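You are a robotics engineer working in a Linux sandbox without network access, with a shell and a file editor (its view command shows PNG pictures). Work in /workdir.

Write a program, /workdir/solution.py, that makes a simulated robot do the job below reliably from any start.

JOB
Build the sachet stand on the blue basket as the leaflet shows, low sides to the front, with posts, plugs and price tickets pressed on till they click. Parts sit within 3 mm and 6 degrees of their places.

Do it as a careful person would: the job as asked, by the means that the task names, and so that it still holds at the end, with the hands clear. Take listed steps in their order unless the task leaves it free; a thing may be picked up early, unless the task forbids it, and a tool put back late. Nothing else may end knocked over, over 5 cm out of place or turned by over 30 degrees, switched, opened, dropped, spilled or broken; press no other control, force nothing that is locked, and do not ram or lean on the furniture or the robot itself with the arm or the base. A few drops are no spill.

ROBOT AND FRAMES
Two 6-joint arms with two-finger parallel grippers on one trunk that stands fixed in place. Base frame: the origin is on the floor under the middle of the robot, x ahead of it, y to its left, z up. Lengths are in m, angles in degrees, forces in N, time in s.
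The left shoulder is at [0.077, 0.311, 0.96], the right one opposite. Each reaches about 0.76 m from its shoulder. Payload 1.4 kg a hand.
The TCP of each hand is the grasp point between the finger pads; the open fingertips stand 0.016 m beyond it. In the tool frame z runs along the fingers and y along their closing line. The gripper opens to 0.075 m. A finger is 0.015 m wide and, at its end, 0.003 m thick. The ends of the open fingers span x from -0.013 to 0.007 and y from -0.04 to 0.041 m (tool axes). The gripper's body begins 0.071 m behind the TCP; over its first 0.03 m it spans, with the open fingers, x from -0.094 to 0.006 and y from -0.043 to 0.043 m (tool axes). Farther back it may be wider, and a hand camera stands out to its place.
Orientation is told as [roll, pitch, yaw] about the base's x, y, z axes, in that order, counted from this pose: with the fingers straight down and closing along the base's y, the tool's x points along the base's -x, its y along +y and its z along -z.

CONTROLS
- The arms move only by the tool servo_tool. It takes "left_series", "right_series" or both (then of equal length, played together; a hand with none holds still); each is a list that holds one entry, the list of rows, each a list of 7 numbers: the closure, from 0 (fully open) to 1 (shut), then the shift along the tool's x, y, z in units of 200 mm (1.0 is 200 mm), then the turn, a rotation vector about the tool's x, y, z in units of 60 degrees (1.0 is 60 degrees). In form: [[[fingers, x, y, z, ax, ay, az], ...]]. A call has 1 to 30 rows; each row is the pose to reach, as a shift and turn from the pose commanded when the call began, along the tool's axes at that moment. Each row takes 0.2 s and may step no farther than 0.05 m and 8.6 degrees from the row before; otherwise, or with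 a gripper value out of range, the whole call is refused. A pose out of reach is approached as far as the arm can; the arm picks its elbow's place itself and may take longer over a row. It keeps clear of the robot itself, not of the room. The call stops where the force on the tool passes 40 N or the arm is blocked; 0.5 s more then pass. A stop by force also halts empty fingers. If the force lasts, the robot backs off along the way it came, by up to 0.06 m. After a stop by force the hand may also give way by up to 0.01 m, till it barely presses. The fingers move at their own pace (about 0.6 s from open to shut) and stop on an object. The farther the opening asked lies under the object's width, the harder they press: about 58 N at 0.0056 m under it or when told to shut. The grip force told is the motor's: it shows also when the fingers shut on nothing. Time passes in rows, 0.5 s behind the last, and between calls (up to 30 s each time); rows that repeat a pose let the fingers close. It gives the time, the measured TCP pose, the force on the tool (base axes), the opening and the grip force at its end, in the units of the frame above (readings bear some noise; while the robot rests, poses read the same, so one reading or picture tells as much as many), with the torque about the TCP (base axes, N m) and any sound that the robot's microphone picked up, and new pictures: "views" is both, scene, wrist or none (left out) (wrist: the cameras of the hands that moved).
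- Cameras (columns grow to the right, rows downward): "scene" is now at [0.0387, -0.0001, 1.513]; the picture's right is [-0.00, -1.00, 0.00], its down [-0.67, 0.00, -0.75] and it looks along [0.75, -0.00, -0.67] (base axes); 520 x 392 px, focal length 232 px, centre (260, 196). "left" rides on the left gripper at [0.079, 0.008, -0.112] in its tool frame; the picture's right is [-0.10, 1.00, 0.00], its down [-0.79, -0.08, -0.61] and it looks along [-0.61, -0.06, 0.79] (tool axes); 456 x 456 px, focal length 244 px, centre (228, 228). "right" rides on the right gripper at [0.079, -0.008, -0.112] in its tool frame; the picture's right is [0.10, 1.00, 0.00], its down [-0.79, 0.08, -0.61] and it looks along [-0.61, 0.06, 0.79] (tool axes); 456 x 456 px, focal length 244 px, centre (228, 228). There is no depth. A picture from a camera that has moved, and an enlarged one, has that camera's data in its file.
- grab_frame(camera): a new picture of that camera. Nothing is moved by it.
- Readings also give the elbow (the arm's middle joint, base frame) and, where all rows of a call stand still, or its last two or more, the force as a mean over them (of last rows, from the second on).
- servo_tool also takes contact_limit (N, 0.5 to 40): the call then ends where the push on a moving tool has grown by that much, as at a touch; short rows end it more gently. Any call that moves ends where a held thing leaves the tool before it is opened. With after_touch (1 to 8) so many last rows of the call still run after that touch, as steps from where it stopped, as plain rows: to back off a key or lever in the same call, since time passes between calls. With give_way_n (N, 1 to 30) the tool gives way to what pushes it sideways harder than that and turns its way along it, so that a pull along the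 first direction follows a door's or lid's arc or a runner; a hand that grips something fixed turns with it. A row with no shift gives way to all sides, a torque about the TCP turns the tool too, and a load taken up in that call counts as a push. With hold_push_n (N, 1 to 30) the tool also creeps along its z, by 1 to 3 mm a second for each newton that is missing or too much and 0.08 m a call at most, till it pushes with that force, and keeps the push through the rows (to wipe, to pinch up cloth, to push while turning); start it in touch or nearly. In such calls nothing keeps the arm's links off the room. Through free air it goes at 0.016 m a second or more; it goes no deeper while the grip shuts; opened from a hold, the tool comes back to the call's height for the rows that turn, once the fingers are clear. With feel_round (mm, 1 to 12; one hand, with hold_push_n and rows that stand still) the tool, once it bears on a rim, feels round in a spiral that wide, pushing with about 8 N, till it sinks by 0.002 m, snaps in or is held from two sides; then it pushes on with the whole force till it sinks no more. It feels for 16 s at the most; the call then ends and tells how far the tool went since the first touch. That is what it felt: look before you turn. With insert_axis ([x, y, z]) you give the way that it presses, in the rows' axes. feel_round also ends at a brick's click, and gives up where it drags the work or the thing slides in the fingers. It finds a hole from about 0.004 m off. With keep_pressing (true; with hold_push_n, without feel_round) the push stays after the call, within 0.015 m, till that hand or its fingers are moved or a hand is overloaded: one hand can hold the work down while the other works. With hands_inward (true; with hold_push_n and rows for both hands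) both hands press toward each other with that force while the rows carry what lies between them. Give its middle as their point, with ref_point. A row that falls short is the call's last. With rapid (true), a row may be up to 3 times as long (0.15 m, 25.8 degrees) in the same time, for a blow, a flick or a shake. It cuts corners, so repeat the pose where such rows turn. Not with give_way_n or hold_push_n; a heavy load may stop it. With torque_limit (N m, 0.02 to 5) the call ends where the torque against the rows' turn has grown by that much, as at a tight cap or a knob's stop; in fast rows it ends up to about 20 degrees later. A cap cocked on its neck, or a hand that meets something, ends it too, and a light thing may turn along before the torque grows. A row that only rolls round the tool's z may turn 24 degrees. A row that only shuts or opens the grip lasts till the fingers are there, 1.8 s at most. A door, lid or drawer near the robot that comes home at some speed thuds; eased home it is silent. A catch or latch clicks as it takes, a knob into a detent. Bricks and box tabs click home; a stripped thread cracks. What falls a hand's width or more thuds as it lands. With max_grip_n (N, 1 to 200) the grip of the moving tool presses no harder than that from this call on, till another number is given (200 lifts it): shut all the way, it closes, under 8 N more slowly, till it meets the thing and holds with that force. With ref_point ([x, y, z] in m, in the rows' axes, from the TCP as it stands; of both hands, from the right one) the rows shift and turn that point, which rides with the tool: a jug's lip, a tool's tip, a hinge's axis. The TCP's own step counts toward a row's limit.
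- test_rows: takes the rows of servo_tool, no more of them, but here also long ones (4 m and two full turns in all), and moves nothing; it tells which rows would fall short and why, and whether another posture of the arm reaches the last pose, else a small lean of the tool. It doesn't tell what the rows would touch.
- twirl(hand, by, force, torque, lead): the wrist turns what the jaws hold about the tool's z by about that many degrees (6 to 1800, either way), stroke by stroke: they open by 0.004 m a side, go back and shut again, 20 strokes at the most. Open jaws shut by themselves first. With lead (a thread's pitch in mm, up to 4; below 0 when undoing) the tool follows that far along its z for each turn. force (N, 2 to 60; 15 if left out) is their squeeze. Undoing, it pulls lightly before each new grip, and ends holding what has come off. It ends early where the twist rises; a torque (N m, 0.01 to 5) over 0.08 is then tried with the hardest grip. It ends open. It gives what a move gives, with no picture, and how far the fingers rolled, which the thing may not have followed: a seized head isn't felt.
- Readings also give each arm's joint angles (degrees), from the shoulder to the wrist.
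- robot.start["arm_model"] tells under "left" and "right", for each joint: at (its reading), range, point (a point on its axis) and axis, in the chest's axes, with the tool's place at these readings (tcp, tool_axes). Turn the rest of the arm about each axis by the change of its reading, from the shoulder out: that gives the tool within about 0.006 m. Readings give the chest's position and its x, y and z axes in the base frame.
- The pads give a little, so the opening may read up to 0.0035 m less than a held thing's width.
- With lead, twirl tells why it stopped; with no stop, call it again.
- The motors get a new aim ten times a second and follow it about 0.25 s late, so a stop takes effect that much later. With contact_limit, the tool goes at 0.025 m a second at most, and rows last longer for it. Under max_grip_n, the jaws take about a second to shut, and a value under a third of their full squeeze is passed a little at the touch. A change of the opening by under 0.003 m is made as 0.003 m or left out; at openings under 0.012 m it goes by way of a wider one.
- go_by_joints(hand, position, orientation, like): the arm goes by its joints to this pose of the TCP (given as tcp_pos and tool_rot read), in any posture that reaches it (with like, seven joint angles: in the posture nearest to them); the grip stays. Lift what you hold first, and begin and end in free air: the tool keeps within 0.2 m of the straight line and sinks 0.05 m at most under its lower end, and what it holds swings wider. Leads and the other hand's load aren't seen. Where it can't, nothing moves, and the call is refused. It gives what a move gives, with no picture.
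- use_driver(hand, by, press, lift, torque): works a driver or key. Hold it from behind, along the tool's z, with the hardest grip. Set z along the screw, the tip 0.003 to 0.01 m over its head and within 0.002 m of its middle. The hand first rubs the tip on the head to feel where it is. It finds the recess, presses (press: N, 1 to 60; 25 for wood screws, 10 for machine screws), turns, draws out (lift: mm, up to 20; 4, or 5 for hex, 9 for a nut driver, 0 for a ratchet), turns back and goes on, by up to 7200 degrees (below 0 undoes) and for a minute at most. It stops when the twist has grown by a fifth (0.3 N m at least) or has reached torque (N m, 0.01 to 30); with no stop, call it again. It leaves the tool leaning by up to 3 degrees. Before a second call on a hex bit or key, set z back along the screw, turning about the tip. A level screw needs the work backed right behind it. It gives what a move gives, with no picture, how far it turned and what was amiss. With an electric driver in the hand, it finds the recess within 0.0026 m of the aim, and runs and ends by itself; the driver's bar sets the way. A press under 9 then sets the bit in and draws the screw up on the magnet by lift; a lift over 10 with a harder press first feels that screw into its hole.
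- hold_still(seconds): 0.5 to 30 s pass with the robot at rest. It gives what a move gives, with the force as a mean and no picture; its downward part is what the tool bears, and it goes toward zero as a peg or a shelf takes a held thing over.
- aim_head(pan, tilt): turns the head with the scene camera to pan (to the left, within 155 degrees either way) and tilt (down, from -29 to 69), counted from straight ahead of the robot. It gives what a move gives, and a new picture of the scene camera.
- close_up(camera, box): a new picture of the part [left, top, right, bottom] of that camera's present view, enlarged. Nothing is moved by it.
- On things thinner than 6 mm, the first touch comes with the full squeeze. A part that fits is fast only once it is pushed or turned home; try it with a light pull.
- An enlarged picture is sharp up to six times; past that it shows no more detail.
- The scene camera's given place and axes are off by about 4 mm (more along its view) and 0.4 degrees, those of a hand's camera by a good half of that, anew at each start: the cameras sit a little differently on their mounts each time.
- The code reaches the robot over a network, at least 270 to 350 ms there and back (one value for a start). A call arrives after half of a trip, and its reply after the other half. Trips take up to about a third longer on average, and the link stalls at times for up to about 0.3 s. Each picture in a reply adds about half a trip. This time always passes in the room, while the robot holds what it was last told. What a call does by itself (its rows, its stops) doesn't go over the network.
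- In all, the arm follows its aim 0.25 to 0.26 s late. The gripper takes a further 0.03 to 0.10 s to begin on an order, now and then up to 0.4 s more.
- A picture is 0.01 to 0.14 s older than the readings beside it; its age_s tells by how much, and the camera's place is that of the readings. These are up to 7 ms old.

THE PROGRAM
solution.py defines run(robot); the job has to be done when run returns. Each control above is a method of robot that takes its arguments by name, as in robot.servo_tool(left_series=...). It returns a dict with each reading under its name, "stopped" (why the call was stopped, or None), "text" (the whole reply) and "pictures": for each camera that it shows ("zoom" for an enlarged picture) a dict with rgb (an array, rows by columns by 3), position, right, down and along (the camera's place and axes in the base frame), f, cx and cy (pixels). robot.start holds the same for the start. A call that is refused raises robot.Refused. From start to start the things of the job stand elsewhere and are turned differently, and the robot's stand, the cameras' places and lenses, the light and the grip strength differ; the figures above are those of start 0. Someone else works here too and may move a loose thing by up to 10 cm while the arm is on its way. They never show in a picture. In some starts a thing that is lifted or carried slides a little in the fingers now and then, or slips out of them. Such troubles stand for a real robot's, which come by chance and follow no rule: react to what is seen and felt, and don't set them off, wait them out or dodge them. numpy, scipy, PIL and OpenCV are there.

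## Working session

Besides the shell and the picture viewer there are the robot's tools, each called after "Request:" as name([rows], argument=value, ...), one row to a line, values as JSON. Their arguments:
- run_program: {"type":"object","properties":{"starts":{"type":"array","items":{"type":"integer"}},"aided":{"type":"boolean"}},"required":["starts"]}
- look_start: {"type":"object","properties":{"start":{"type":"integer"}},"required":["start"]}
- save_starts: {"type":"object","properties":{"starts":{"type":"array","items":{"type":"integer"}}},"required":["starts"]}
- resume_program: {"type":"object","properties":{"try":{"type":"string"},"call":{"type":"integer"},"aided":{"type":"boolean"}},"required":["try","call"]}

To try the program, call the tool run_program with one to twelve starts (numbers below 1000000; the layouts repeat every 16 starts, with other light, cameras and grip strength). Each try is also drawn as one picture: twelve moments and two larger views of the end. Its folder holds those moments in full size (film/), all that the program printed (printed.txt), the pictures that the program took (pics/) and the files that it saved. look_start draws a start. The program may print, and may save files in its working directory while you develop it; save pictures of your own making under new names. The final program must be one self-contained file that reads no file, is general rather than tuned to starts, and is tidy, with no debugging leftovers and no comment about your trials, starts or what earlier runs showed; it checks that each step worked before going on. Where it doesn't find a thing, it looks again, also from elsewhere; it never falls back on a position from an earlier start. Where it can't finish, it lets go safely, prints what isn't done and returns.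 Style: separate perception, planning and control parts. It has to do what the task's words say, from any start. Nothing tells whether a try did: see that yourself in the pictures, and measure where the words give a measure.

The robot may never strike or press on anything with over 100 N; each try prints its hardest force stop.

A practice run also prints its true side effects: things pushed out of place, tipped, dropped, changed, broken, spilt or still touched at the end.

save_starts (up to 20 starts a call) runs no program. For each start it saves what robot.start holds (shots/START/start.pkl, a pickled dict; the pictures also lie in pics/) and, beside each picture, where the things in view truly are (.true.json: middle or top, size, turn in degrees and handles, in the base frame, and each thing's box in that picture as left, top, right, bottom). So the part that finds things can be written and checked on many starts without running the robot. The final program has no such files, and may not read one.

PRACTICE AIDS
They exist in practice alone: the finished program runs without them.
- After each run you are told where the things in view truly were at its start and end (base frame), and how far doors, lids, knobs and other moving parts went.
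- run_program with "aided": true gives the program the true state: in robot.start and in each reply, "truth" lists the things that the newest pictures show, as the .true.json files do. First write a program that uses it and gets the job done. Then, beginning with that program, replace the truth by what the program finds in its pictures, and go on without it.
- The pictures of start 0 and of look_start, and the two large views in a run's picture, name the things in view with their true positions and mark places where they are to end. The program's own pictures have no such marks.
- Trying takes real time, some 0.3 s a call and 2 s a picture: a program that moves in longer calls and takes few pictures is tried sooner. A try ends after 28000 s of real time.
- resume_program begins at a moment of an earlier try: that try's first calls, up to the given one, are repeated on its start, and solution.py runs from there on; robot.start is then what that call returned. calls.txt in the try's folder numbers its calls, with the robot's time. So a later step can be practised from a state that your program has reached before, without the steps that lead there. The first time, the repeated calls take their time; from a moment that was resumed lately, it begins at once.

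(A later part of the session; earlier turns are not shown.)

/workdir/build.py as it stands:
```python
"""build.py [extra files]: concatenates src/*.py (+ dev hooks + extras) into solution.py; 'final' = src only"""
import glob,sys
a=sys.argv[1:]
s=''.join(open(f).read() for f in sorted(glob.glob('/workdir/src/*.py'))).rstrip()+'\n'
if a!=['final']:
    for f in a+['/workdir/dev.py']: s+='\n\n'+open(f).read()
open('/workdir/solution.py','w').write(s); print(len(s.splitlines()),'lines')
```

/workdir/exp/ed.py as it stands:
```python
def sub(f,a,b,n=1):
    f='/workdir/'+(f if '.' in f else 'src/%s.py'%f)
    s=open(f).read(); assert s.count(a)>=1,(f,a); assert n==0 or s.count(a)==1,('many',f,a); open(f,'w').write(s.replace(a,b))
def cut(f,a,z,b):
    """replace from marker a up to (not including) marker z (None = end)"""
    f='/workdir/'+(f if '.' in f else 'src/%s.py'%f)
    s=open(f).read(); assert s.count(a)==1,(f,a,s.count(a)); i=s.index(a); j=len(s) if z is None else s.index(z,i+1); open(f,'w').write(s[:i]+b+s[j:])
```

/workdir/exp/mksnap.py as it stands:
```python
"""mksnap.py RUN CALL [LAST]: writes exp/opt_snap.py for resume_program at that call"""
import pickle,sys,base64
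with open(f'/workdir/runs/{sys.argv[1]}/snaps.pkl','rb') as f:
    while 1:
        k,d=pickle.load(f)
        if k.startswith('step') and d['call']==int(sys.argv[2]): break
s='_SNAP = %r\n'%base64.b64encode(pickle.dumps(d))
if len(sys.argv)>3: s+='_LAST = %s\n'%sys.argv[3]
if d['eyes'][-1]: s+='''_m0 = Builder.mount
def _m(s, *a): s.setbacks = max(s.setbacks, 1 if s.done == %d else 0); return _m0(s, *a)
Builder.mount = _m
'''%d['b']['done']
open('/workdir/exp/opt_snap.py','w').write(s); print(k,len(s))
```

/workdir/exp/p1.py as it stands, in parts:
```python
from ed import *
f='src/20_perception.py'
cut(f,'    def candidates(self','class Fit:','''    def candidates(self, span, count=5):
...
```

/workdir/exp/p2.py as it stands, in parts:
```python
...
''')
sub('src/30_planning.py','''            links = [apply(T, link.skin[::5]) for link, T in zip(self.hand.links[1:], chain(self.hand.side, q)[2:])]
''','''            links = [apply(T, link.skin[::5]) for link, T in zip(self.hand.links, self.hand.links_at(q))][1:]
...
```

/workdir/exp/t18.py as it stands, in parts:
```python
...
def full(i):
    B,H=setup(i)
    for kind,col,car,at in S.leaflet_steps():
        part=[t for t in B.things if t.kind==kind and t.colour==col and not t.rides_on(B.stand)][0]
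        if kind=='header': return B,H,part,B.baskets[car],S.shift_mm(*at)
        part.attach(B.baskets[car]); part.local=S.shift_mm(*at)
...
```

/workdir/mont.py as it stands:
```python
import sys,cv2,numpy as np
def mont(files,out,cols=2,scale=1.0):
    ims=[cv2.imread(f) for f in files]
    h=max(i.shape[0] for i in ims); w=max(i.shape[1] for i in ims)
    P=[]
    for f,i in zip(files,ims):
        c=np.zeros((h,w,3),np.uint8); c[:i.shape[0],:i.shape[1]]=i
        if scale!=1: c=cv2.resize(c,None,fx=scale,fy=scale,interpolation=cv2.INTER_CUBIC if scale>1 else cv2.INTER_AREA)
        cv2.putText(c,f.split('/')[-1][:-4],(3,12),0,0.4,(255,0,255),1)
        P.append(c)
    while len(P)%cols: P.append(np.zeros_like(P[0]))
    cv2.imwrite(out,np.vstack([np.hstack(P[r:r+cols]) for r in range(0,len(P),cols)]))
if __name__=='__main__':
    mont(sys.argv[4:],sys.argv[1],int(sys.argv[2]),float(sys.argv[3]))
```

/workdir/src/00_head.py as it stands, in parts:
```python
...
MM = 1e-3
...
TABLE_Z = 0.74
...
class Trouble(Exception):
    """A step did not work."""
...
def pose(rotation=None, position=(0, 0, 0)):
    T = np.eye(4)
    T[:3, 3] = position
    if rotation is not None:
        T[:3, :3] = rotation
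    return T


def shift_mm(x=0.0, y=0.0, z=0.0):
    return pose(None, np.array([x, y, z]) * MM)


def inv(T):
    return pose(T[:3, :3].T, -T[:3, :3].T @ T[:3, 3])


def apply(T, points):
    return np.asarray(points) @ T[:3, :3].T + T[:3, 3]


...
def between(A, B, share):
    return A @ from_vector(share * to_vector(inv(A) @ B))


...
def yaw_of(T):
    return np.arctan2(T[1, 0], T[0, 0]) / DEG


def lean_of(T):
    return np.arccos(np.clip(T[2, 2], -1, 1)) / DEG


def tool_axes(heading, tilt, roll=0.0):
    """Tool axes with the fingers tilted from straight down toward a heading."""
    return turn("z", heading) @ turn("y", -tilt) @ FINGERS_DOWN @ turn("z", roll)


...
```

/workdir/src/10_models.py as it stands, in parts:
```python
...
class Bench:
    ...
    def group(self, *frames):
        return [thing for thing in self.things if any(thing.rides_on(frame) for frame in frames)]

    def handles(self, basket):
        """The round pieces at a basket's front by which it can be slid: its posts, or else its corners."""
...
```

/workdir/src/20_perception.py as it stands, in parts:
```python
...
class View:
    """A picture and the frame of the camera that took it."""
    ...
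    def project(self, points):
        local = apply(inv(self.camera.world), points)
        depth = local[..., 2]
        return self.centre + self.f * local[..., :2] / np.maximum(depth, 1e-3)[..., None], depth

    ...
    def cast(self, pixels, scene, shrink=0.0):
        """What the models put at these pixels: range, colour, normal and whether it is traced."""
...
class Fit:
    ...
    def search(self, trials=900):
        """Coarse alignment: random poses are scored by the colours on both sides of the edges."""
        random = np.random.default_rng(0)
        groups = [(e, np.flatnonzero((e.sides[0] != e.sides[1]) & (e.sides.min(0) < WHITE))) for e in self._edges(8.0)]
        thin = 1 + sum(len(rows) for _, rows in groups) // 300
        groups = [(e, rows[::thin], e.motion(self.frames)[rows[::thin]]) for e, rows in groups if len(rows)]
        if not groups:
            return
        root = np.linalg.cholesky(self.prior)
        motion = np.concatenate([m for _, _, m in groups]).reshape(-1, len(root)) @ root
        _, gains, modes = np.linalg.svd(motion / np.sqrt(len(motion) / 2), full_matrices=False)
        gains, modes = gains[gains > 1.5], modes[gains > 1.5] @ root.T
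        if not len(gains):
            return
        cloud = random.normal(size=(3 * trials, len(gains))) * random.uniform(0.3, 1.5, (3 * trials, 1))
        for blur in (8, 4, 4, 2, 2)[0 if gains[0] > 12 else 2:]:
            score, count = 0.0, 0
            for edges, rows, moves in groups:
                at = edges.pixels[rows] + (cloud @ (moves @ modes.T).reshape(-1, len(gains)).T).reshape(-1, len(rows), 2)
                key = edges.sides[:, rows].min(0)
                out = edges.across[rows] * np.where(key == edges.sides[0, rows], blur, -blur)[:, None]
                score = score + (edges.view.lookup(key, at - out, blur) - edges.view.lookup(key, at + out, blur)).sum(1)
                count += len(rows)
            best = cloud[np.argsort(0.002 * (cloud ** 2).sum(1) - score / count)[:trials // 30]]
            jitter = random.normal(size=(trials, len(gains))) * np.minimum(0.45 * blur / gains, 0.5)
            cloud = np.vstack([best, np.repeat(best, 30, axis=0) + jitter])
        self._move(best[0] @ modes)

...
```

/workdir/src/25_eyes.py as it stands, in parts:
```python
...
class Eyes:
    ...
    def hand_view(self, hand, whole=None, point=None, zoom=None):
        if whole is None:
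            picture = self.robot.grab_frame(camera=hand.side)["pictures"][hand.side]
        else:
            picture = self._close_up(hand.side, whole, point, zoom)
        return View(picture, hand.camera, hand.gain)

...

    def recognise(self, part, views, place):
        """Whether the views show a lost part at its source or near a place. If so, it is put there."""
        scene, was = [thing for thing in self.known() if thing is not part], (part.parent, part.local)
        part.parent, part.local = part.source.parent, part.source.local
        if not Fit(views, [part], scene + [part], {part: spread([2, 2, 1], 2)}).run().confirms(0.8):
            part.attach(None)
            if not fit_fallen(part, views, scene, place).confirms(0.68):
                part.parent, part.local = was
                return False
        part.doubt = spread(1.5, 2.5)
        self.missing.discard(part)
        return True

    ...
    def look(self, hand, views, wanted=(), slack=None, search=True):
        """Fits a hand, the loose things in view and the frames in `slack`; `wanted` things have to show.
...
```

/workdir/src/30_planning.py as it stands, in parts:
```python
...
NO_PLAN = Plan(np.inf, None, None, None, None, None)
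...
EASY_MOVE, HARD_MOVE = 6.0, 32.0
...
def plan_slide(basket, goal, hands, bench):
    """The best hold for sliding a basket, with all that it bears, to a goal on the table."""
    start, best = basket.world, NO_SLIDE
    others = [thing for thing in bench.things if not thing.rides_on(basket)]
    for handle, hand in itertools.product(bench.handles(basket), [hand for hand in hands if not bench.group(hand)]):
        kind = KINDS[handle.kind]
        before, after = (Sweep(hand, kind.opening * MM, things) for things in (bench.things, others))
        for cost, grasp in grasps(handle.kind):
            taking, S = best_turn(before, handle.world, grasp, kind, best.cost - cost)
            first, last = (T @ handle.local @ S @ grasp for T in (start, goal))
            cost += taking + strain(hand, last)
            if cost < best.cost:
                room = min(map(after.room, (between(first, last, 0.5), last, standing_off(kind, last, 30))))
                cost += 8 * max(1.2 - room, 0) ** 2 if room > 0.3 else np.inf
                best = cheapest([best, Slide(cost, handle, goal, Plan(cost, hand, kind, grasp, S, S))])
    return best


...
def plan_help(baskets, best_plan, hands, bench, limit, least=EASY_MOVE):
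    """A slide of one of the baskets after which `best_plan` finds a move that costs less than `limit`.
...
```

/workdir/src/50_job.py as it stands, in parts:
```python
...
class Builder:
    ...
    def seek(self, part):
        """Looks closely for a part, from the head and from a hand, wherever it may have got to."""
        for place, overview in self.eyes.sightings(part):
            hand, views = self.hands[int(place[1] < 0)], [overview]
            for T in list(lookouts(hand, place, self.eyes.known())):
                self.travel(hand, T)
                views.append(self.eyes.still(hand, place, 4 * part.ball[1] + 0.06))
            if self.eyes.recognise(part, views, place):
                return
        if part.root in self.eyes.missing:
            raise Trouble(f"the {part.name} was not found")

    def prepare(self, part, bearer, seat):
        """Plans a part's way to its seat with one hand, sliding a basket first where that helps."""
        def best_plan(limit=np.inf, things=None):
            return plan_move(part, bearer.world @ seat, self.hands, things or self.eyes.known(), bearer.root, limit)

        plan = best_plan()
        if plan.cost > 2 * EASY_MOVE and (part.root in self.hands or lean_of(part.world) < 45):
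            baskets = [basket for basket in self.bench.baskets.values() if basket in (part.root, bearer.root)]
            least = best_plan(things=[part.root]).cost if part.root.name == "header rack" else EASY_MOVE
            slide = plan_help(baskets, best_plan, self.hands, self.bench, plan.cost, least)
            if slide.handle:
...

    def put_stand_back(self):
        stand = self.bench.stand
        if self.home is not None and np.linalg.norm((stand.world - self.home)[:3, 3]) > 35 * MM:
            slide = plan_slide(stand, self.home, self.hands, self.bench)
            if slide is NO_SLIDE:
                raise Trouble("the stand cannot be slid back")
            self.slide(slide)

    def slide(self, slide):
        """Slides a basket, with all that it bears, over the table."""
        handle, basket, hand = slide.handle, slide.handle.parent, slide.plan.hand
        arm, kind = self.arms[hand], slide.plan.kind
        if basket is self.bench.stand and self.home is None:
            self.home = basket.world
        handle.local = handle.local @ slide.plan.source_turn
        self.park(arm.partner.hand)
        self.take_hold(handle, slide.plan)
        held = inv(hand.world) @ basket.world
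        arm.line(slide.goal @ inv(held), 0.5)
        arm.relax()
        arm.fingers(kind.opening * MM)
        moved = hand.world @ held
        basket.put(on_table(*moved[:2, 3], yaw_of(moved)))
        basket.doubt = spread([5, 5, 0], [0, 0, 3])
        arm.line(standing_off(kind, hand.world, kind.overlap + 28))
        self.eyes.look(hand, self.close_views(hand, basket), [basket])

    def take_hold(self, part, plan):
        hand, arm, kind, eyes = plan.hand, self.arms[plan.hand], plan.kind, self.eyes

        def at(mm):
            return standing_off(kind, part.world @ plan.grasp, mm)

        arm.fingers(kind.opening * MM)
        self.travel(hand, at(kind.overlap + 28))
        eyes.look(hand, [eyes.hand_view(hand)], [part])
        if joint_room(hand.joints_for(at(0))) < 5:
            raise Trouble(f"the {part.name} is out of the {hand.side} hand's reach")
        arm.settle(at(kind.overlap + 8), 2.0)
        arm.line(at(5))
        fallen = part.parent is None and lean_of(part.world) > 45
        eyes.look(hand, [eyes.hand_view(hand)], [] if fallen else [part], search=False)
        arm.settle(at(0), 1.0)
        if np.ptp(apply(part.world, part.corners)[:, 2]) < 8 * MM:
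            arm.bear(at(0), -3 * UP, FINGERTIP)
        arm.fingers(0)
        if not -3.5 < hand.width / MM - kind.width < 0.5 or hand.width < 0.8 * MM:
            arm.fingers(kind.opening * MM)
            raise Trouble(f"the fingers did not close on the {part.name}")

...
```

```bash
cd /workdir && cp solution.py bak/final_028.py; grep -B9 -A1 "divider is not where" runs/027_start160/printed.txt | cut -c1-220; grep -A14 "divider is not where" runs/027_start160/printed.txt | tail -8 | cut -c1-200; echo; sed -n '/=== step 16/,/DROP/p' runs/027_start166/printed.txt | grep -vE "settle|fingers" | cut -c1-170
```

```text
     fingers c588 [-2.1  1.1  2.5] [-0.   0.1  0. ] F [-0.4, 0.4, -0.3]
     shift c589 [0. 0. 0.] [ 0. -0.  0.] F [-6.3, 4.3, -2.4]
=== step 15 white divider call 589 time 1362.5 cpu 99
   hold right white divider tilt 64 hd 0 [-4.  0. 46.] w 3 q [ 16.  37. 133. -53.  19.  10.]
   fit124 c596 p156 0.8s 0.80/424 | right [-0.2 -1.1  0.8][0.2 0.  0.2] | blue b 0.73/256 0.6 | header 0.82/11 0.9 | ticket 1.00/4 0.1 | divide 0.90/153 0.2
   settle 2 [-0.9 -0.1 -0.9] [ 0.1 -0.1  0.1]
   fit125 c600 p157 0.5s 0.66/484 | right [-0.4  0.5 -0.4][-0.1  0.   0.2] | blue b 0.81/221 0.5 | header 1.00/7 0.0 | ticket 1.00/12 0.3 | divide 0.49/244 0.9
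   fit126 c600 p157 0.8s 0.66/486 | right [-0.5  0.4 -0.2][-0.2  0.1  0.2] | blue b 0.81/221 0.4 | header 0.88/8 0.0 | ticket 1.00/12 0.3 | divide 0.51/245 0.9
   fit127 c600 p157 0.7s 0.66/486 | right [-0.5  0.4 -0.2][-0.2  0.1  0.2] | blue b 0.81/221 0.4 | header 0.88/8 0.0 | ticket 1.00/12 0.3 | divide 0.51/245 0.9
the white divider is not where it was; looking again
   fit128 c605 p160 0.6s 0.98/283 | blue b 0.98/283 1.7
   fit134 c607 p162 1.2s 0.97/991 | scene camera [0.  0.1 0.2][-0. -0.  0.] | blue b 0.98/467 0.7 | header 0.00/0 0.0 | post r 0.99/113 0.5 | ticket 0.99/112 0.6 | divide 1.00/224 0.5 | plug r 0.80/75
   survey: missing []
=== step 15 white divider call 607 time 1417.7 cpu 105
   hold right white divider tilt 60 hd 0 [-4.  0. 46.] w 3 q [ 16.  35. 130. -44.  18.  11.]
   fit135 c611 p163 0.7s 0.83/427 | right [ 0.2  0.2 -0.5][-0.   0.1 -0.2] | blue b 0.77/257 0.6 | header 0.91/11 0.6 | ticket 1.00/7 0.6 | divide 0.93/152 0.5
   settle 1 [-1.5 -0.3 -0.9] [ 0.2  0.4 -0.1]
   fit136 c614 p164 0.5s 0.70/483 | right [ 0.1  0.6 -0.3][-0.2  0.   0.1] | blue b 0.80/234 0.3 | header 0.50/10 0.3 | ticket 1.00/13 0.7 | divide 0.58/226 0.7
   fit137 c614 p164 0.8s 0.70/481 | right [0.1 0.5 0. ][-0.3 -0.   0.1] | blue b 0.80/235 0.3 | header 0.50/10 0.0 | ticket 1.00/13 0.4 | divide 0.59/223 1.2

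=== step 16 yellow header call 622 time 1462.9 cpu 124
   hold left blue pillar tilt 68 hd 0 [-9.  0.  4.] w 18 q [-31.  45. 114. -48. -14.  -8.]
   fit142 c628 p167 0.9s 0.88/421 | left [-0.6  0.6 -0.2][-0.1 -0.1  0.1] | blue b 0.86/326 0.6 | header 0.78/9 1.3 | post r 0.96/45 0.4 | ticket 0.98/41 0.4
   fit143 c632 p168 0.6s 0.80/378 | left [ 0.1 -0.6 -0.1][0.1 0.  0. ] | blue b 0.84/306 0.6 | header 0.00/3 0.0 | post r 0.49/43 0.5 | ticket 0.96/26 0.5
   width 0.0168
   fit144 c644 p170 1.9s 0.92/981 | left [0.7 1.  1. ][ 0.1  0.  -0. ] | blue b 0.91/675 13.1 | header 0.95/42 1.3 | post r 0.72/40 0.5 | ticket 0.99/141 1.0 | divide 0.9
no hand can take the yellow header; looking again
   fit145 c650 p173 0.7s 0.94/401 | blue b 0.94/401 2.0
   fit146 c650 p173 0.1s 0.95/21 | header 0.95/21 0.3
   fit147 c651 p174 0.1s 1.00/84 | post r 1.00/84 0.3
   fit148 c651 p174 0.0s 1.00/70 | ticket 1.00/70 1.9
   fit149 c651 p174 0.1s 1.00/78 | divide 1.00/78 0.8
   fit150 c652 p175 0.1s 0.82/76 | plug r 0.82/76 0.9
   fit151 c652 p175 1.4s 0.95/1193 | scene camera [0.  0.3 0.3][-0. -0.  0.] | blue b 0.94/662 1.3 | header 0.96/27 1.0 | post r 1.00/138 0.7 | ticket 1.00/134 1.1 | divi
   survey: missing []
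=== step 16 yellow header call 652 time 1586.8 cpu 173
   hold right blue pillar tilt 68 hd 0 [-9.  0.  4.] w 18 q [ 38.  48. 108. -41.  22.   9.]
   fit152 c656 p176 0.8s 0.74/379 | right [-0.5 -1.   0. ][ 0.3 -0.2 -0.2] | blue b 0.70/272 0.7 | header 0.80/5 0.3 | post r 0.56/34 0.3 | ticket 0.97/68 0.8
   fit153 c659 p177 0.5s 0.71/288 | right [0.5 0.6 0.2][-0.1  0.   0. ] | blue b 0.66/204 0.1 | header 1.00/4 0.1 | post r 0.64/28 0.4 | ticket 0.92/52 0.5
   fit154 c659 p177 0.7s 0.70/287 | right [0.7 1.2 0.9][ 0.1 -0.3  0.3] | blue b 0.63/202 0.5 | header 1.00/3 0.1 | post r 0.64/28 0.3 | ticket 0.96/54 0.3
   fit155 c659 p177 0.7s 0.70/288 | right [0.7 1.2 1. ][ 0.1 -0.3  0.3] | blue b 0.63/203 0.5 | header 1.00/3 0.1 | post r 0.64/28 0.3 | ticket 0.96/54 0.3
   width 0.0168
   fit156 c670 p179 1.8s 0.85/855 | right [-0.1  0.2  0.4][ 0.2 -0.1 -0. ] | blue b 0.82/622 8.5 | header 1.00/24 0.4 | post r 0.86/84 0.5 | ticket 0.97/106 0.6 | divide 
   hold left yellow header tilt 72 hd -40 [ -9. 103.  62.] w 16 q [-15.  81.  38. -12.  25.   6.]
   fit157 c677 p180 0.4s 0.75/205 | left [-0.6 -0.7  0.3][-0.1  0.1 -0.1] | blue b 0.65/138 0.6 | header 0.94/67 0.2
   fit158 c685 p181 0.3s 0.73/285 | left [-0.6 -0.1 -0.2][ 0.  -0.1 -0. ] | blue b 0.50/127 0.2 | header 0.91/158 1.0
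   width 0.0146
   DROP c 695
=== step 16 yellow header call 708 time 1772.6 cpu 206
   recognise c713 False 1 views [751. -50. 781.] -> [759. -53. 838.] lean 1 None
   fit171 c713 p193 0.0s 0.00/0 | yellow 0.00/0 0.0
   recognise c713 False 1 views [810.  58. 750.] -> [759. -53. 838.] lean 1 None
   fit172 c713 p193 0.0s 0.00/0 | yellow 0.00/0 0.0
the yellow header was not found; looking again
   fit173 c716 p196 0.7s 0.94/414 | blue b 0.94/414 0.8
   fit174 c716 p196 0.0s 0.82/11 | header 0.82/11 0.1
   fit175 c717 p197 0.1s 1.00/84 | post r 1.00/84 0.1
   fit176 c717 p197 0.0s 1.00/68 | ticket 1.00/68 2.4
   fit177 c717 p197 0.1s 1.00/78 | divide 1.00/78 1.0
   fit178 c718 p198 0.1s 0.80/76 | plug r 0.80/76 1.3
   fit179 c718 p198 1.4s 0.96/1203 | scene camera [0.  0.1 0.1][ 0. -0.  0.] | blue b 0.95/686 0.8 | header 0.83/18 0.5 | post r 1.00/136 0.6 | ticket 1.00/130 0.8 | divi
   survey: missing ['yellow header']
=== step 16 yellow header call 718 time 1794.8 cpu 222
   recognise c723 False 1 views [751. -50. 781.] -> [759. -53. 838.] lean 1 None
   fit180 c723 p203 0.0s 1.00/3 | yellow 1.00/3 0.0
   recognise c723 False 1 views [810.  58. 750.] -> [759. -53. 838.] lean 1 None
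   fit181 c723 p203 0.0s 1.00/3 | yellow 1.00/3 0.0
the yellow header was not found; looking again
   fit182 c726 p206 0.7s 0.94/414 | blue b 0.94/414 0.6
   fit183 c726 p206 0.0s 0.82/11 | header 0.82/11 0.1
   fit184 c727 p207 0.1s 1.00/84 | post r 1.00/84 0.2
   fit185 c727 p207 0.0s 1.00/69 | ticket 1.00/69 2.4
   fit186 c727 p207 0.1s 1.00/78 | divide 1.00/78 1.0
   fit187 c728 p208 0.1s 0.80/76 | plug r 0.80/76 1.5
   fit188 c728 p208 1.3s 0.96/1203 | scene camera [0.  0.1 0.1][ 0. -0.  0.] | blue b 0.95/686 0.6 | header 0.83/18 0.3 | post r 1.00/136 0.4 | ticket 1.00/130 0.5 | divi
   survey: missing ['yellow header']
=== step 16 yellow header call 728 time 1817.1 cpu 238
   recognise c733 False 1 views [751. -49. 781.] -> [759. -53. 838.] lean 1 None
   fit189 c733 p213 0.0s 0.00/0 | yellow 0.00/0 0.0
   recognise c733 False 1 views [810.  59. 750.] -> [759. -53. 838.] lean 1 None
   fit190 c733 p213 0.0s 0.00/0 | yellow 0.00/0 0.0
the yellow header was not found; looking again
   fit191 c736 p216 0.8s 0.95/414 | blue b 0.95/414 0.5
   fit192 c736 p216 0.0s 0.82/11 | header 0.82/11 0.1
   fit193 c737 p217 0.1s 1.00/84 | post r 1.00/84 0.2
   fit194 c737 p217 0.0s 1.00/69 | ticket 1.00/69 2.5
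   fit195 c737 p217 0.1s 1.00/78 | divide 1.00/78 1.3
   fit196 c738 p218 0.1s 0.82/76 | plug r 0.82/76 1.5
   fit197 c738 p218 1.4s 0.96/1206 | scene camera [0. 0. 0.][ 0. -0.  0.] | blue b 0.95/687 0.4 | header 0.83/18 0.2 | post r 1.00/136 0.3 | ticket 1.00/132 0.4 | divide 
   survey: missing ['yellow header']
=== step 16 yellow header call 738 time 1839.0 cpu 254
   recognise c743 False 1 views [751. -49. 781.] -> [759. -53. 838.] lean 1 None
   fit198 c743 p223 0.0s 1.00/1 | yellow 1.00/1 0.0
   recognise c743 False 1 views [810.  59. 750.] -> [759. -53. 838.] lean 1 None
   fit199 c743 p223 0.0s 1.00/1 | yellow 1.00/1 0.0
the yellow header was not found; looking again
   fit200 c746 p226 0.6s 0.94/414 | blue b 0.94/414 0.4
   fit201 c746 p226 0.0s 0.82/11 | header 0.82/11 0.1
   fit202 c747 p227 0.1s 0.99/84 | post r 0.99/84 0.3
   fit203 c747 p227 0.0s 1.00/69 | ticket 1.00/69 2.5
   fit204 c747 p227 0.1s 1.00/78 | divide 1.00/78 1.2
   fit205 c748 p228 0.1s 0.80/76 | plug r 0.80/76 1.6
   fit206 c748 p228 1.2s 0.96/1206 | scene camera [0. 0. 0.][ 0. -0.  0.] | blue b 0.95/687 0.3 | header 0.83/18 0.1 | post r 1.00/136 0.2 | ticket 1.00/132 0.3 | divide 
   survey: missing ['yellow header']
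=== step 16 yellow header call 748 time 1861.6 cpu 269
   recognise c753 False 1 views [751. -49. 781.] -> [759. -53. 838.] lean 1 None
   fit207 c753 p233 0.0s 0.00/0 | yellow 0.00/0 0.0
   recognise c753 False 1 views [810.  59. 750.] -> [759. -53. 838.] lean 1 None
   fit208 c753 p233 0.0s 0.00/0 | yellow 0.00/0 0.0
the yellow header was not found; looking again
   fit209 c756 p236 0.7s 0.94/414 | blue b 0.94/414 0.4
   fit210 c756 p236 0.0s 0.82/11 | header 0.82/11 0.1
   fit211 c757 p237 0.1s 1.00/84 | post r 1.00/84 0.3
   fit212 c757 p237 0.0s 1.00/69 | ticket 1.00/69 2.5
   fit213 c757 p237 0.1s 1.00/78 | divide 1.00/78 1.3
   fit214 c758 p238 0.1s 0.80/76 | plug r 0.80/76 1.6
   fit215 c758 p238 1.2s 0.96/1206 | scene camera [0. 0. 0.][ 0. -0.  0.] | blue b 0.95/687 0.2 | header 0.89/18 0.1 | post r 1.00/136 0.1 | ticket 1.00/132 0.3 | divide 
   survey: missing ['yellow header']
=== step 16 yellow header call 758 time 1883.2 cpu 285
   recognise c763 False 1 views [751. -49. 781.] -> [759. -53. 838.] lean 1 None
   fit216 c763 p243 0.0s 0.00/0 | yellow 0.00/0 0.0
   recognise c763 False 1 views [810.  59. 750.] -> [759. -53. 838.] lean 1 None
   fit217 c763 p243 0.0s 0.00/0 | yellow 0.00/0 0.0
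cannot go on: the yellow header was not found
not done: yellow header on the green basket
not done: white plug on the green basket
not done: white plug on the green basket
   fit218 c766 p246 0.6s 0.94/414 | blue b 0.94/414 0.4
   fit219 c766 p246 0.0s 0.82/11 | header 0.82/11 0.1
   fit220 c767 p247 0.1s 0.99/84 | post r 0.99/84 0.4
   fit221 c767 p247 0.0s 1.00/69 | ticket 1.00/69 2.6
   fit222 c767 p247 0.0s 1.00/78 | divide 1.00/78 1.3
   fit223 c768 p248 0.1s 0.80/76 | plug r 0.80/76 1.7
   fit224 c768 p248 1.2s 0.96/1206 | scene camera [0. 0. 0.][ 0. -0.  0.] | blue b 0.95/687 0.2 | header 0.83/18 0.0 | post r 1.00/136 0.1 | ticket 1.00/132 0.3 | divide 
   survey: missing ['yellow header']
   hold right blue pillar tilt 68 hd 0 [-9.  0.  4.] w 18 q [ 36.  45. 116. -47.  15.   6.]
   fit225 c772 p249 0.6s 0.71/385 | right [-0.5  0.6 -0. ][-0.1 -0.   0. ] | blue b 0.63/260 1.1 | header 0.00/0 0.0 | post r 0.56/41 0.3 | ticket 1.00/84 0.8
   fit226 c773 p250 1.2s 0.85/808 | right [-0.5  1.4  0.4][-0.1 -0.   0. ] | blue b 0.82/567 0.1 | header 0.83/12 0.1 | post r 0.86/112 0.2 | ticket 0.99/99 0.4 | divide 
   fit227 c777 p251 0.4s 0.71/312 | right [-0.   0.4  0.4][-0.  0.  0.] | blue b 0.63/205 0.5 | header 0.00/0 0.0 | post r 0.62/32 0.3 | ticket 0.97/75 0.6
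   fit228 c777 p251 0.6s 0.71/312 | right [-0.2  1.3  2.6][-0.  -0.2  0.2] | blue b 0.61/205 1.7 | header 0.00/0 0.0 | post r 0.64/33 0.2 | ticket 1.00/74 0.8
   fit229 c777 p251 0.5s 0.71/311 | right [-0.2  1.3  2.6][-0.  -0.2  0.2] | blue b 0.61/204 1.7 | header 0.00/0 0.0 | post r 0.64/33 0.2 | ticket 1.00/74 0.8
   width 0.0171
   fit230 c788 p253 0.9s 0.84/685 | right [0.  0.3 0.9][ 0.2 -0.1  0.1] | blue b 0.83/581 1.4 | header 0.00/0 0.0 | post r 0.81/70 0.3 | ticket 1.00/34 1.6 | divide 0.00/
   fit231 c794 p256 0.4s 0.95/343 | blue b 0.95/343 0.1
   fit232 c794 p256 0.0s 0.00/0 | header 0.00/0 0.0
   fit233 c795 p257 0.0s 0.99/84 | post r 0.99/84 0.4
   fit234 c795 p257 0.0s 1.00/70 | ticket 1.00/70 1.5
   fit235 c795 p257 0.0s 1.00/78 | divide 1.00/78 1.9
   fit236 c796 p258 0.1s 0.80/76 | plug r 0.80/76 1.9
   fit237 c796 p258 0.7s 0.96/1065 | scene camera [-0. -0. -0.][ 0.  0. -0.] | blue b 0.96/554 0.3 | header 0.00/0 0.0 | post r 0.99/144 0.2 | ticket 1.00/134 0.2 | divid
   survey: missing ['yellow header']
calls 796 pics 258 real 2864 s cpu 311                                                                                                                                    
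```

```bash
cd /workdir/runs && ../py ../mont.py /tmp/m.png 2 0.9 027_start160/fit125.jpg 027_start166/fit158.jpg
```

```text
(no output)
```

View /tmp/m.png

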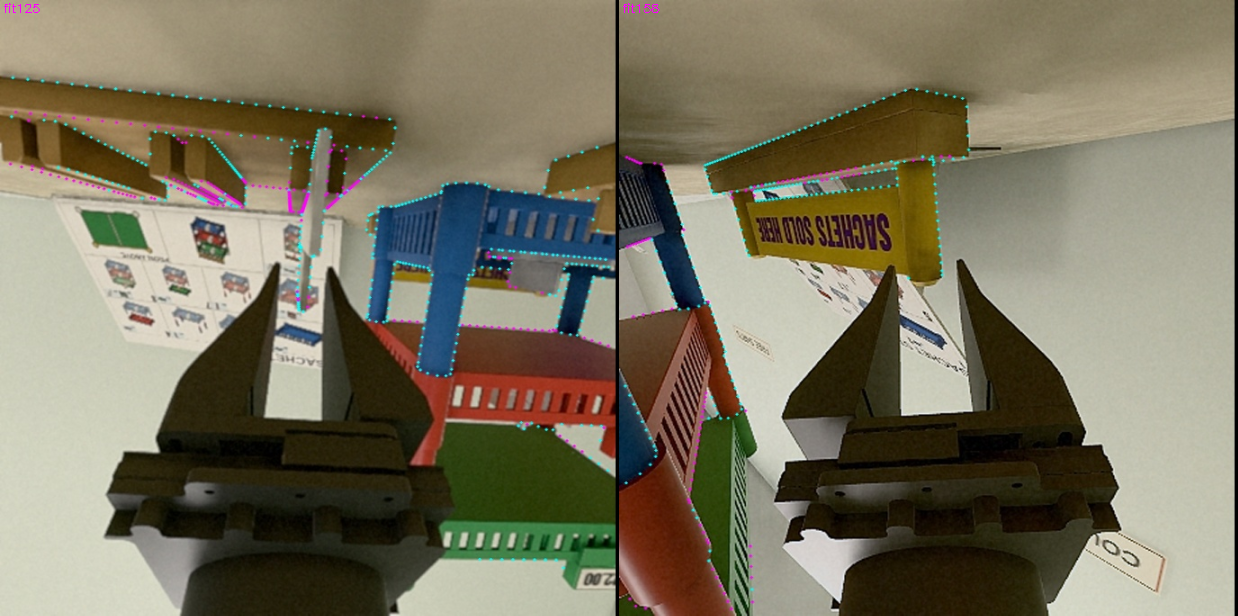

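```bash
cd /workdir && sed -n 278,281p src/20_perception.py; sed -n 205,208p src/30_planning.py; cat > /tmp/e.py <<'E'
from ed import *
sub('50_job','''        fallen = part.parent is None and lean_of(part.world) > 45
        eyes.look(hand, [eyes.hand_view(hand)], [] if fallen else [part], search=False)
''','''        eyes.look(hand, [eyes.hand_view(hand)], [] if self.setbacks else [part], search=False)
''')
sub('50_job','''        if part.root in self.eyes.missing:
            raise Trouble(f"the {part.name} was not found")
''','''        if part.root in self.eyes.missing:
            self.uncover(part)
            raise Trouble(f"the {part.name} was not found")

    def uncover(self, part):
        """Slides the stand aside if it hides much of the table where a part was lost."""
        def outlook(_limit=None):
            return NO_PLAN._replace(cost=HARD_MOVE * self.eyes.share_hidden(part))

        slide = plan_help([self.bench.stand], outlook, self.hands, self.bench, outlook().cost, 0)
        if slide.handle:
            self.slide(slide)
''')
sub('25_eyes','''    def recognise(self, part, views, place):''','''    def share_hidden(self, part):
        """How much of the table round the last known place of a part the stand hides from the head."""
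        view, (middle, radius) = View(self.whole, self.camera, 1.0), part.ball
        grid = apply(part.world, middle)[:2] + np.mgrid[-1:1:7j, -1:1:15j].reshape(2, -1).T * (radius + 20 * MM)
        pixels = view.project(np.c_[grid, np.full(len(grid), TABLE_Z)])[0]
        return np.isfinite(view.cast(pixels, self.bench.group(self.bench.stand))[0]).mean()

    def recognise(self, part, views, place):''')
sub('20_perception','''                at = edges.pixels[rows] + (cloud @ (moves @ modes.T).reshape(-1, len(gains)).T).reshape(-1, len(rows), 2)
''','''                at = edges.pixels[rows] + np.tensordot(cloud, moves @ modes.T, (1, 2))
''')
sub('30_planning','''    for handle, hand in itertools.product(bench.handles(basket), [hand for hand in hands if not bench.group(hand)]):
''','''    free = [hand for hand in hands if not bench.group(hand)]
    for handle, hand in itertools.product(bench.handles(basket), free):
''')
E
./py /tmp/e.py; sed -n '/^def lookouts/,/^def rest_pose/p' src/30_planning.py; for s in 161 163 165 166 171; do grep -A3 DROP runs/027_start$s/printed.txt | head -0; sed -n '/DROP/,$p' runs/027_start$s/printed.txt | grep -m1 "=== step"; done
```

```text
            score, count = 0.0, 0
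            for edges, rows, moves in groups:
                at = edges.pixels[rows] + (cloud @ (moves @ modes.T).reshape(-1, len(gains)).T).reshape(-1, len(rows), 2)
                key = edges.sides[:, rows].min(0)
    for side in both(1):
        for tilt, aside, distance in itertools.product((28, 8, 40), (35, 15), (250, 330)):
            sight = pose(tool_axes(bearing + side * aside, tilt), place) @ shift_mm(0.28 * distance, 0, -0.96 * distance)
            T = sight @ pose(None, -hand.camera.local[:3, 3])
def lookouts(hand, place, things):
    """Up to two poses from which a hand's camera sees a place from different sides."""
    sweep, bearing = Sweep(hand, hand.width, things), np.arctan2(*(place - ARM_BASE[hand.side])[1::-1]) / DEG
    for side in both(1):
        for tilt, aside, distance in itertools.product((28, 8, 40), (35, 15), (250, 330)):
            sight = pose(tool_axes(bearing + side * aside, tilt), place) @ shift_mm(0.28 * distance, 0, -0.96 * distance)
            T = sight @ pose(None, -hand.camera.local[:3, 3])
            if joint_room(hand.joints_for(T)) > 15 and sweep.room(T) > 1.5:
                yield T
                break


def plan_slide(basket, goal, hands, bench):
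    """The best hold for sliding a basket, with all that it bears, to a goal on the table."""
    start, best = basket.world, NO_SLIDE
    others = [thing for thing in bench.things if not thing.rides_on(basket)]
    free = [hand for hand in hands if not bench.group(hand)]
    for handle, hand in itertools.product(bench.handles(basket), free):
        kind = KINDS[handle.kind]
        before, after = (Sweep(hand, kind.opening * MM, things) for things in (bench.things, others))
        for cost, grasp in grasps(handle.kind):
            taking, S = best_turn(before, handle.world, grasp, kind, best.cost - cost)
            first, last = (T @ handle.local @ S @ grasp for T in (start, goal))
            cost += taking + strain(hand, last)
            if cost < best.cost:
                room = min(map(after.room, (between(first, last, 0.5), last, standing_off(kind, last, 30))))
                cost += 8 * max(1.2 - room, 0) ** 2 if room > 0.3 else np.inf
                best = cheapest([best, Slide(cost, handle, goal, Plan(cost, hand, kind, grasp, S, S))])
    return best


def free_places(basket, things):
    """Places on the table to which a basket can slide, with a cost, the nearest first."""
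    start, others = basket.world, [thing for thing in things if not thing.rides_on(basket)]
    skin = np.vstack([apply(inv(start) @ t.world, t.skin[::3]) for t in things if t.rides_on(basket)])
    moves = itertools.product(range(-120, 16, 15), range(-160, 161, 20))
    for x, y in sorted(moves, key=lambda move: np.hypot(*move))[1:]:
        way = [shift_mm(k * x, k * y) @ start for k in (0.5, 1.0)]
        if all(clearance(apply(T, skin), others).min() > 8 * MM for T in way):
            yield 3 + np.hypot(x, y) / 25, way[-1]


def free_spot(sweep):
    """The nearest pose, leaning no more than now, at which a hand or what it holds all but touches the bare table."""
    hand, options = sweep.hand, []
    for share, x, y in itertools.product((0, 0.5, 1), range(420, 721, 30), range(-540, 541, 30)):
        T = pose(between(hand.world, rest_pose(hand.side), share)[:3, :3], (x * MM, y * MM, 0))
        T[2, 3] = TABLE_Z + MM - apply(T, sweep.points)[:, 2].min()
        options.append((share + np.linalg.norm((T - hand.world)[:3, 3]), T))
    for _, T in sorted(options, key=lambda option: option[0]):
        if strain(hand, T) < 12 and clearance(apply(T, sweep.points), sweep.obstacles).min() > 12 * MM:
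            if sweep.room(shift_mm(0, 0, 70) @ T) > 1:
                return T
    raise Trouble("there is no free spot on the table")


def plan_help(baskets, best_plan, hands, bench, limit, least=EASY_MOVE):
    """A slide of one of the baskets after which `best_plan` finds a move that costs less than `limit`.

    No move is expected to cost less than `least`.
    """
    options = []
    for basket in baskets:
        for cost, goal in free_places(basket, bench.things):
            to_spend = min([limit] + [option[0] + 0.5 for option in options]) - cost
            if to_spend > least:
                with basket.imagined_at(goal):
                    options.append((cost + best_plan(to_spend).cost, basket, goal))
    for cost, basket, goal in sorted(options, key=lambda option: option[0]):
        slide = plan_slide(basket, goal, hands, bench) if cost < limit else NO_SLIDE
        if slide.handle:
            return slide
    return NO_SLIDE


def plan_route(sweep, goal):
    """Joint positions that lead a hand to a pose with as much room as can be had, or None."""
    hand, ends = sweep.hand, (sweep.hand.world, goal)

    def aside(T, height, back):
        home = unit((ARM_BASE[hand.side] - T[:3, 3]) * (1, 1, 0))
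        return hand.joints_for(pose(None, back * home + max(height - T[2, 3], 0) * UP) @ T)

    top, first, last = max(T[2, 3] for T in ends), hand.q, hand.joints_for(goal)
    routes = [[first, last]]
    for rise, *backs in itertools.product((-0.08, 0, 0.03, 0.07, 0.13, 0.2), (0, 0.06, 0.15), (0, 0.06, 0.15)):
        vias = [aside(T, top + rise, back) for T, back in zip(ends, backs)]
        if min(map(joint_room, vias)) > 5:
            routes.append([first, *vias, last])
    routes.sort(key=lambda route: np.linalg.norm(np.diff(route, axis=0), axis=1).sum())
    most = min(1.8, *map(sweep.room, ends))
    for wanted in (most - 0.2, min(most - 0.3, 0.6)):
        route = next((route for route in routes if sweep.passes(route, wanted)), None)
        route = route or winding_route(sweep, first, last, wanted)
        if route:
            return route
    return None


def winding_route(sweep, first, last, wanted):
    """A route found by growing a random tree from each of its ends till the two meet, or None."""
    random, trees = np.random.default_rng(0), ([[first]], [[last]])

    def nearest(tree, q):
        return min(tree, key=lambda branch: np.abs(branch[-1] - q) @ LEVERS)

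    for k in range(600):
        aim = first + random.uniform() * (last - first) + random.normal(size=6) * 8 * DEG / LEVERS
        branch = nearest(trees[k % 2], aim)
        q = branch[-1] + (aim - branch[-1]) * min(1, random.uniform(4, 25) * DEG / (np.abs(aim - branch[-1]) @ LEVERS))
        if joint_room(q) > 5 and sweep.passes([branch[-1], q], wanted):
            trees[k % 2].append(branch + [q])
            head, tail = (nearest(tree, q) for tree in trees)
            if sweep.passes([head[-1], tail[-1]], wanted):
                return head + tail[::-1]
    return None


def rest_pose(side):
=== step 16 yellow header call 665 time 1631.1 cpu 152
=== step 16 yellow header call 617 time 1411.0 cpu 110
=== step 16 yellow header call 660 time 1536.3 cpu 148
=== step 16 yellow header call 708 time 1772.6 cpu 206
=== step 16 yellow header call 679 time 1649.3 cpu 180
```

```bash
cd /workdir && cat > /tmp/e.py <<'E'
from ed import *
cut('50_job','    def put_stand_back(self):','    def slide(self, slide):','''    def put_stand_back(self):
        stand = self.bench.stand
        for _ in range(4):
            away = np.eye(4) if self.home is None else inv(self.home) @ stand.world
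            if np.linalg.norm(away[:3, 3]) < 35 * MM and abs(yaw_of(away)) < 18:
                return
            goals = [between(stand.world, self.home, share) for share in (1, 0.5)]
            slides = [slide for goal in goals if (slide := plan_slide(stand, goal, self.hands, self.bench)).handle]
            if slides:
                self.slide(slides[0])
        raise Trouble("the stand cannot be slid back")

''')
sub('30_planning','''        for tilt, aside, distance in itertools.product((28, 8, 40), (35, 15), (250, 330)):
            sight = pose(tool_axes(bearing + side * aside, tilt), place) @ shift_mm(0.28 * distance, 0, -0.96 * distance)
''','''        for tilt, aside, mm in itertools.product((28, 8, 40), (35, 15), (250, 330)):
            sight = pose(tool_axes(bearing + side * aside, tilt), place) @ shift_mm(0.28 * mm, 0, -0.96 * mm)
''')
E
./py /tmp/e.py; ./py exp/mksnap.py 027_start161 665 17; ./py build.py exp/opt_snap.py; cat > tri.sh <<'E'
#!/bin/bash
grep -E "hold|width|again|slipped|recog|snap|built|cannot|Error|!!" /workdir/runs/$1/printed.txt | cut -c1-120 | head -${2:-45}
E
chmod +x tri.sh
```

```text
step16 33131
2278 lines
```

Request:
resume_program(try="027_start161", call=665)

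```text
start 161: the program ran to its end; ended at 2594 s after 304 calls; force stops 0; side effects: none; picture: runs/029_start161/film.png
truly, at the start (base frame, m): blue basket middle [0.613, -0.067, 0.762], turned -75.0 degrees; basket divider middle [0.481, -0.231, 0.774], turned -92.0 degrees; red basket middle [0.699, 0.212, 0.762], turned -79.0 degrees; basket divider middle [0.479, -0.271, 0.774], turned -92.0 degrees; green basket middle [0.691, -0.333, 0.762], turned -93.0 degrees; basket divider middle [0.478, -0.311, 0.774], turned -92.0 degrees; header sign middle [0.75, -0.063, 0.781], turned -89.0 degrees; blue price ticket middle [0.465, -0.008, 0.769], turned -87.0 degrees; blue post middle [0.5, 0.31, 0.788], turned -118.0 degrees; blue post middle [0.481, 0.274, 0.788], turned -118.0 degrees; blue post middle [0.463, 0.239, 0.788], turned -118.0 degrees; blue post middle [0.444, 0.204, 0.788], turned -118.0 degrees; red price ticket middle [0.458, 0.108, 0.769], turned -87.0 degrees; red post middle [0.539, 0.289, 0.788], turned -118.0 degrees; red post middle [0.52, 0.254, 0.788], turned -118.0 degrees; red post middle [0.502, 0.218, 0.788], turned -118.0 degrees
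truly, at the end (base frame, m): blue basket middle [0.607, -0.081, 0.762], turned -70.0 degrees; basket divider middle [0.606, -0.082, 0.97], turned -70.0 degrees; red basket middle [0.607, -0.081, 0.862], turned -70.0 degrees; basket divider middle [0.608, -0.081, 0.87], turned -71.0 degrees; green basket middle [0.607, -0.082, 0.962], turned -70.0 degrees; basket divider middle [0.608, -0.08, 0.77], turned -70.0 degrees; header sign middle [0.712, -0.069, 0.758], turned -66.0 degrees; blue price ticket middle [0.536, -0.059, 0.773], turned -70.0 degrees; blue post middle [0.519, -0.012, 0.812], turned -168.0 degrees; blue post middle [0.632, 0.029, 0.812], turned -141.0 degrees; blue post middle [0.583, -0.19, 0.812], turned -167.0 degrees; blue post middle [0.696, -0.15, 0.812], turned -149.0 degrees; red price ticket middle [0.536, -0.059, 0.873], turned -71.0 degrees; red post middle [0.519, -0.012, 0.912], turned -151.0 degrees; red post middle [0.632, 0.029, 0.912], turned -130.0 degrees; red post middle [0.583, -0.191, 0.912], turned -150.0 degrees
```

```bash
cd /workdir && ./tri.sh 029_start161 60
```

```text
   recognise c669 False 1 views [749. -71. 781.] -> [752. -70. 825.] lean 1 None
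   hold left blue pillar tilt 68 hd 0 [-9.  0.  4.] w 18 q [-46.  44. 112. -45. -37. -15.]
   width 0.0166
the yellow header was not found; looking again
   recognise c706 True 1 views [740. -71. 781.] -> [700. -77. 791.] lean 153 None
   hold left yellow header tilt 90 hd -117 [-13. -95.  12.] w 16 q [-31.  67.  68. -22. -32. -28.]
a move was refused: row 1 steps farther than a row can; nothing moved; looking again
   recognise c747 True 1 views [740. -71. 781.] -> [703. -76. 787.] lean 143 None
   hold left yellow header tilt 90 hd -117 [-13. -95.  12.] w 16 q [-27.  70.  58.  -9. -20. -29.]
   width 0.0
the fingers did not close on the yellow header; looking again
   recognise c775 True 1 views [750. -71. 781.] -> [683. -86. 795.] lean 107 None
   hold left yellow header tilt 50 hd -180 [-17. -95.  19.] w 16 q [-26.  71.  56. -11.  -9. -21.]
the yellow header is not where it was; looking again
   recognise c795 True 1 views [758. -71. 781.] -> [702. -89. 777.] lean 92 None
   hold left yellow header tilt 30 hd -180 [-15. -95.  25.] w 16 q [-29.  76.  49. -10. -24. -20.]
   width 0.0
the fingers did not close on the yellow header; looking again
   recognise c839 True 1 views [758. -71. 781.] -> [702. -89. 777.] lean 95 None
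   hold left yellow header tilt 40 hd -180 [-16. -95.  22.] w 16 q [-27.  83.  33.   1. -19. -20.]
the yellow header is out of the left hand's reach; looking again
   recognise c859 True 1 views [758. -71. 781.] -> [697. -90. 783.] lean 93 None
   hold left yellow header tilt 40 hd -180 [-16. -95.  22.] w 16 q [-28.  77.  45.  -7. -20. -21.]
   width 0.0133
   !! call 897 stopped in row 18 (left hand): the held thing left the tool; the commanded pose is now the measured one [
   width 0.0
the yellow header has slipped out of the left hand
stopped in row 18 (left hand): the held thing left the tool; the commanded pose is now the measured one; looking again
   recognise c918 True 2 views [706. -92. 774.] -> [688. -97. 749.] lean 91 None
   hold right yellow header tilt 40 hd -180 [-16. -95.  22.] w 16 q [ 24.  68.  61.  -1. -10.  -5.]
   width 0.0088
cannot go on: the fingers did not close on the yellow header
   hold right blue pillar tilt 64 hd 0 [-9.  0.  4.] w 18 q [-13.  54.  87. -14. -45. -26.]
   width 0.017
```

```bash
cd /workdir && grep -A1 "recognise c\(706\|775\|859\|918\)" runs/029_start161/printed.txt | grep fit | cut -c1-100; sed -n '/recognise c706/,/refused/p' runs/029_start161/printed.txt | cut -c1-200;  cd runs/029_start161; ../../py ../../mont.py /tmp/m.png 2 0.75 $(grep -A1 "recognise c\(706\|775\|859\|918\)" printed.txt | grep -o "fit[0-9]*" | sed 's/$/.jpg/')
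```

```text
   fit012 c706 p20 0.0s 0.95/56 | yellow 0.95/56 0.0
   fit042 c775 p49 0.0s 0.83/52 | yellow 0.83/52 0.0
   fit081 c859 p89 0.0s 0.96/48 | yellow 0.96/48 0.0
   fit098 c918 p106 0.1s 0.88/95 | yellow 0.88/95 0.0
   recognise c706 True 1 views [740. -71. 781.] -> [700. -77. 791.] lean 153 None
   fit012 c706 p20 0.0s 0.95/56 | yellow 0.95/56 0.0
   hold left yellow header tilt 90 hd -117 [-13. -95.  12.] w 16 q [-31.  67.  68. -22. -32. -28.]
   fit013 c711 p21 0.1s 0.26/87 | left [-0.4 -0.1 -0.2][-0.  -0.   0.1] | header 0.52/25 0.5 | yellow 0.16/62 0.8
   fit014 c712 p22 0.9s 0.84/507 | left [-0.4 -0.2 -0.2][ 0.  -0.   0.1] | blue b 0.96/379 0.1 | header 0.65/34 0.6 | divide 1.00/21 0.1 | yellow 0.26/73 0.8
   fit015 c712 p22 1.0s 0.87/492 | left [-11.6  -0.9   1. ][-0.  -1.1 -1.2] | blue b 0.96/377 0.1 | header 0.50/28 0.4 | divide 1.00/21 0.1 | yellow 0.52/66 4.9
   fit016 c712 p22 0.8s 0.90/506 | left [-1.5  1.2  1.5][-0.1  0.2 -0.9] | blue b 0.96/379 0.1 | header 0.78/36 0.5 | divide 1.00/21 0.2 | yellow 0.61/70 15.2
   settle 11 [ 3.  -3.5  9.3] [ 1.2 -0.8 -0.6]
   fit017 c725 p23 0.1s 0.32/90 | left [-2.3 -1.6  1. ][ 0.2 -0.3 -0.3] | header 0.71/24 0.6 | yellow 0.18/66 1.0
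   fit018 c725 p23 0.1s 0.29/95 | left [ 3.2 -3.4 -3.5][ 0.3 -0.5  3.7] | header 0.39/28 0.9 | yellow 0.25/67 1.2
   fit019 c725 p23 0.1s 0.27/93 | left [ 2.9 -1.9 -2.6][ 2.4 -0.1  5.3] | header 0.41/27 1.4 | yellow 0.21/66 1.4
a move was refused: row 1 steps farther than a row can; nothing moved; looking again
```

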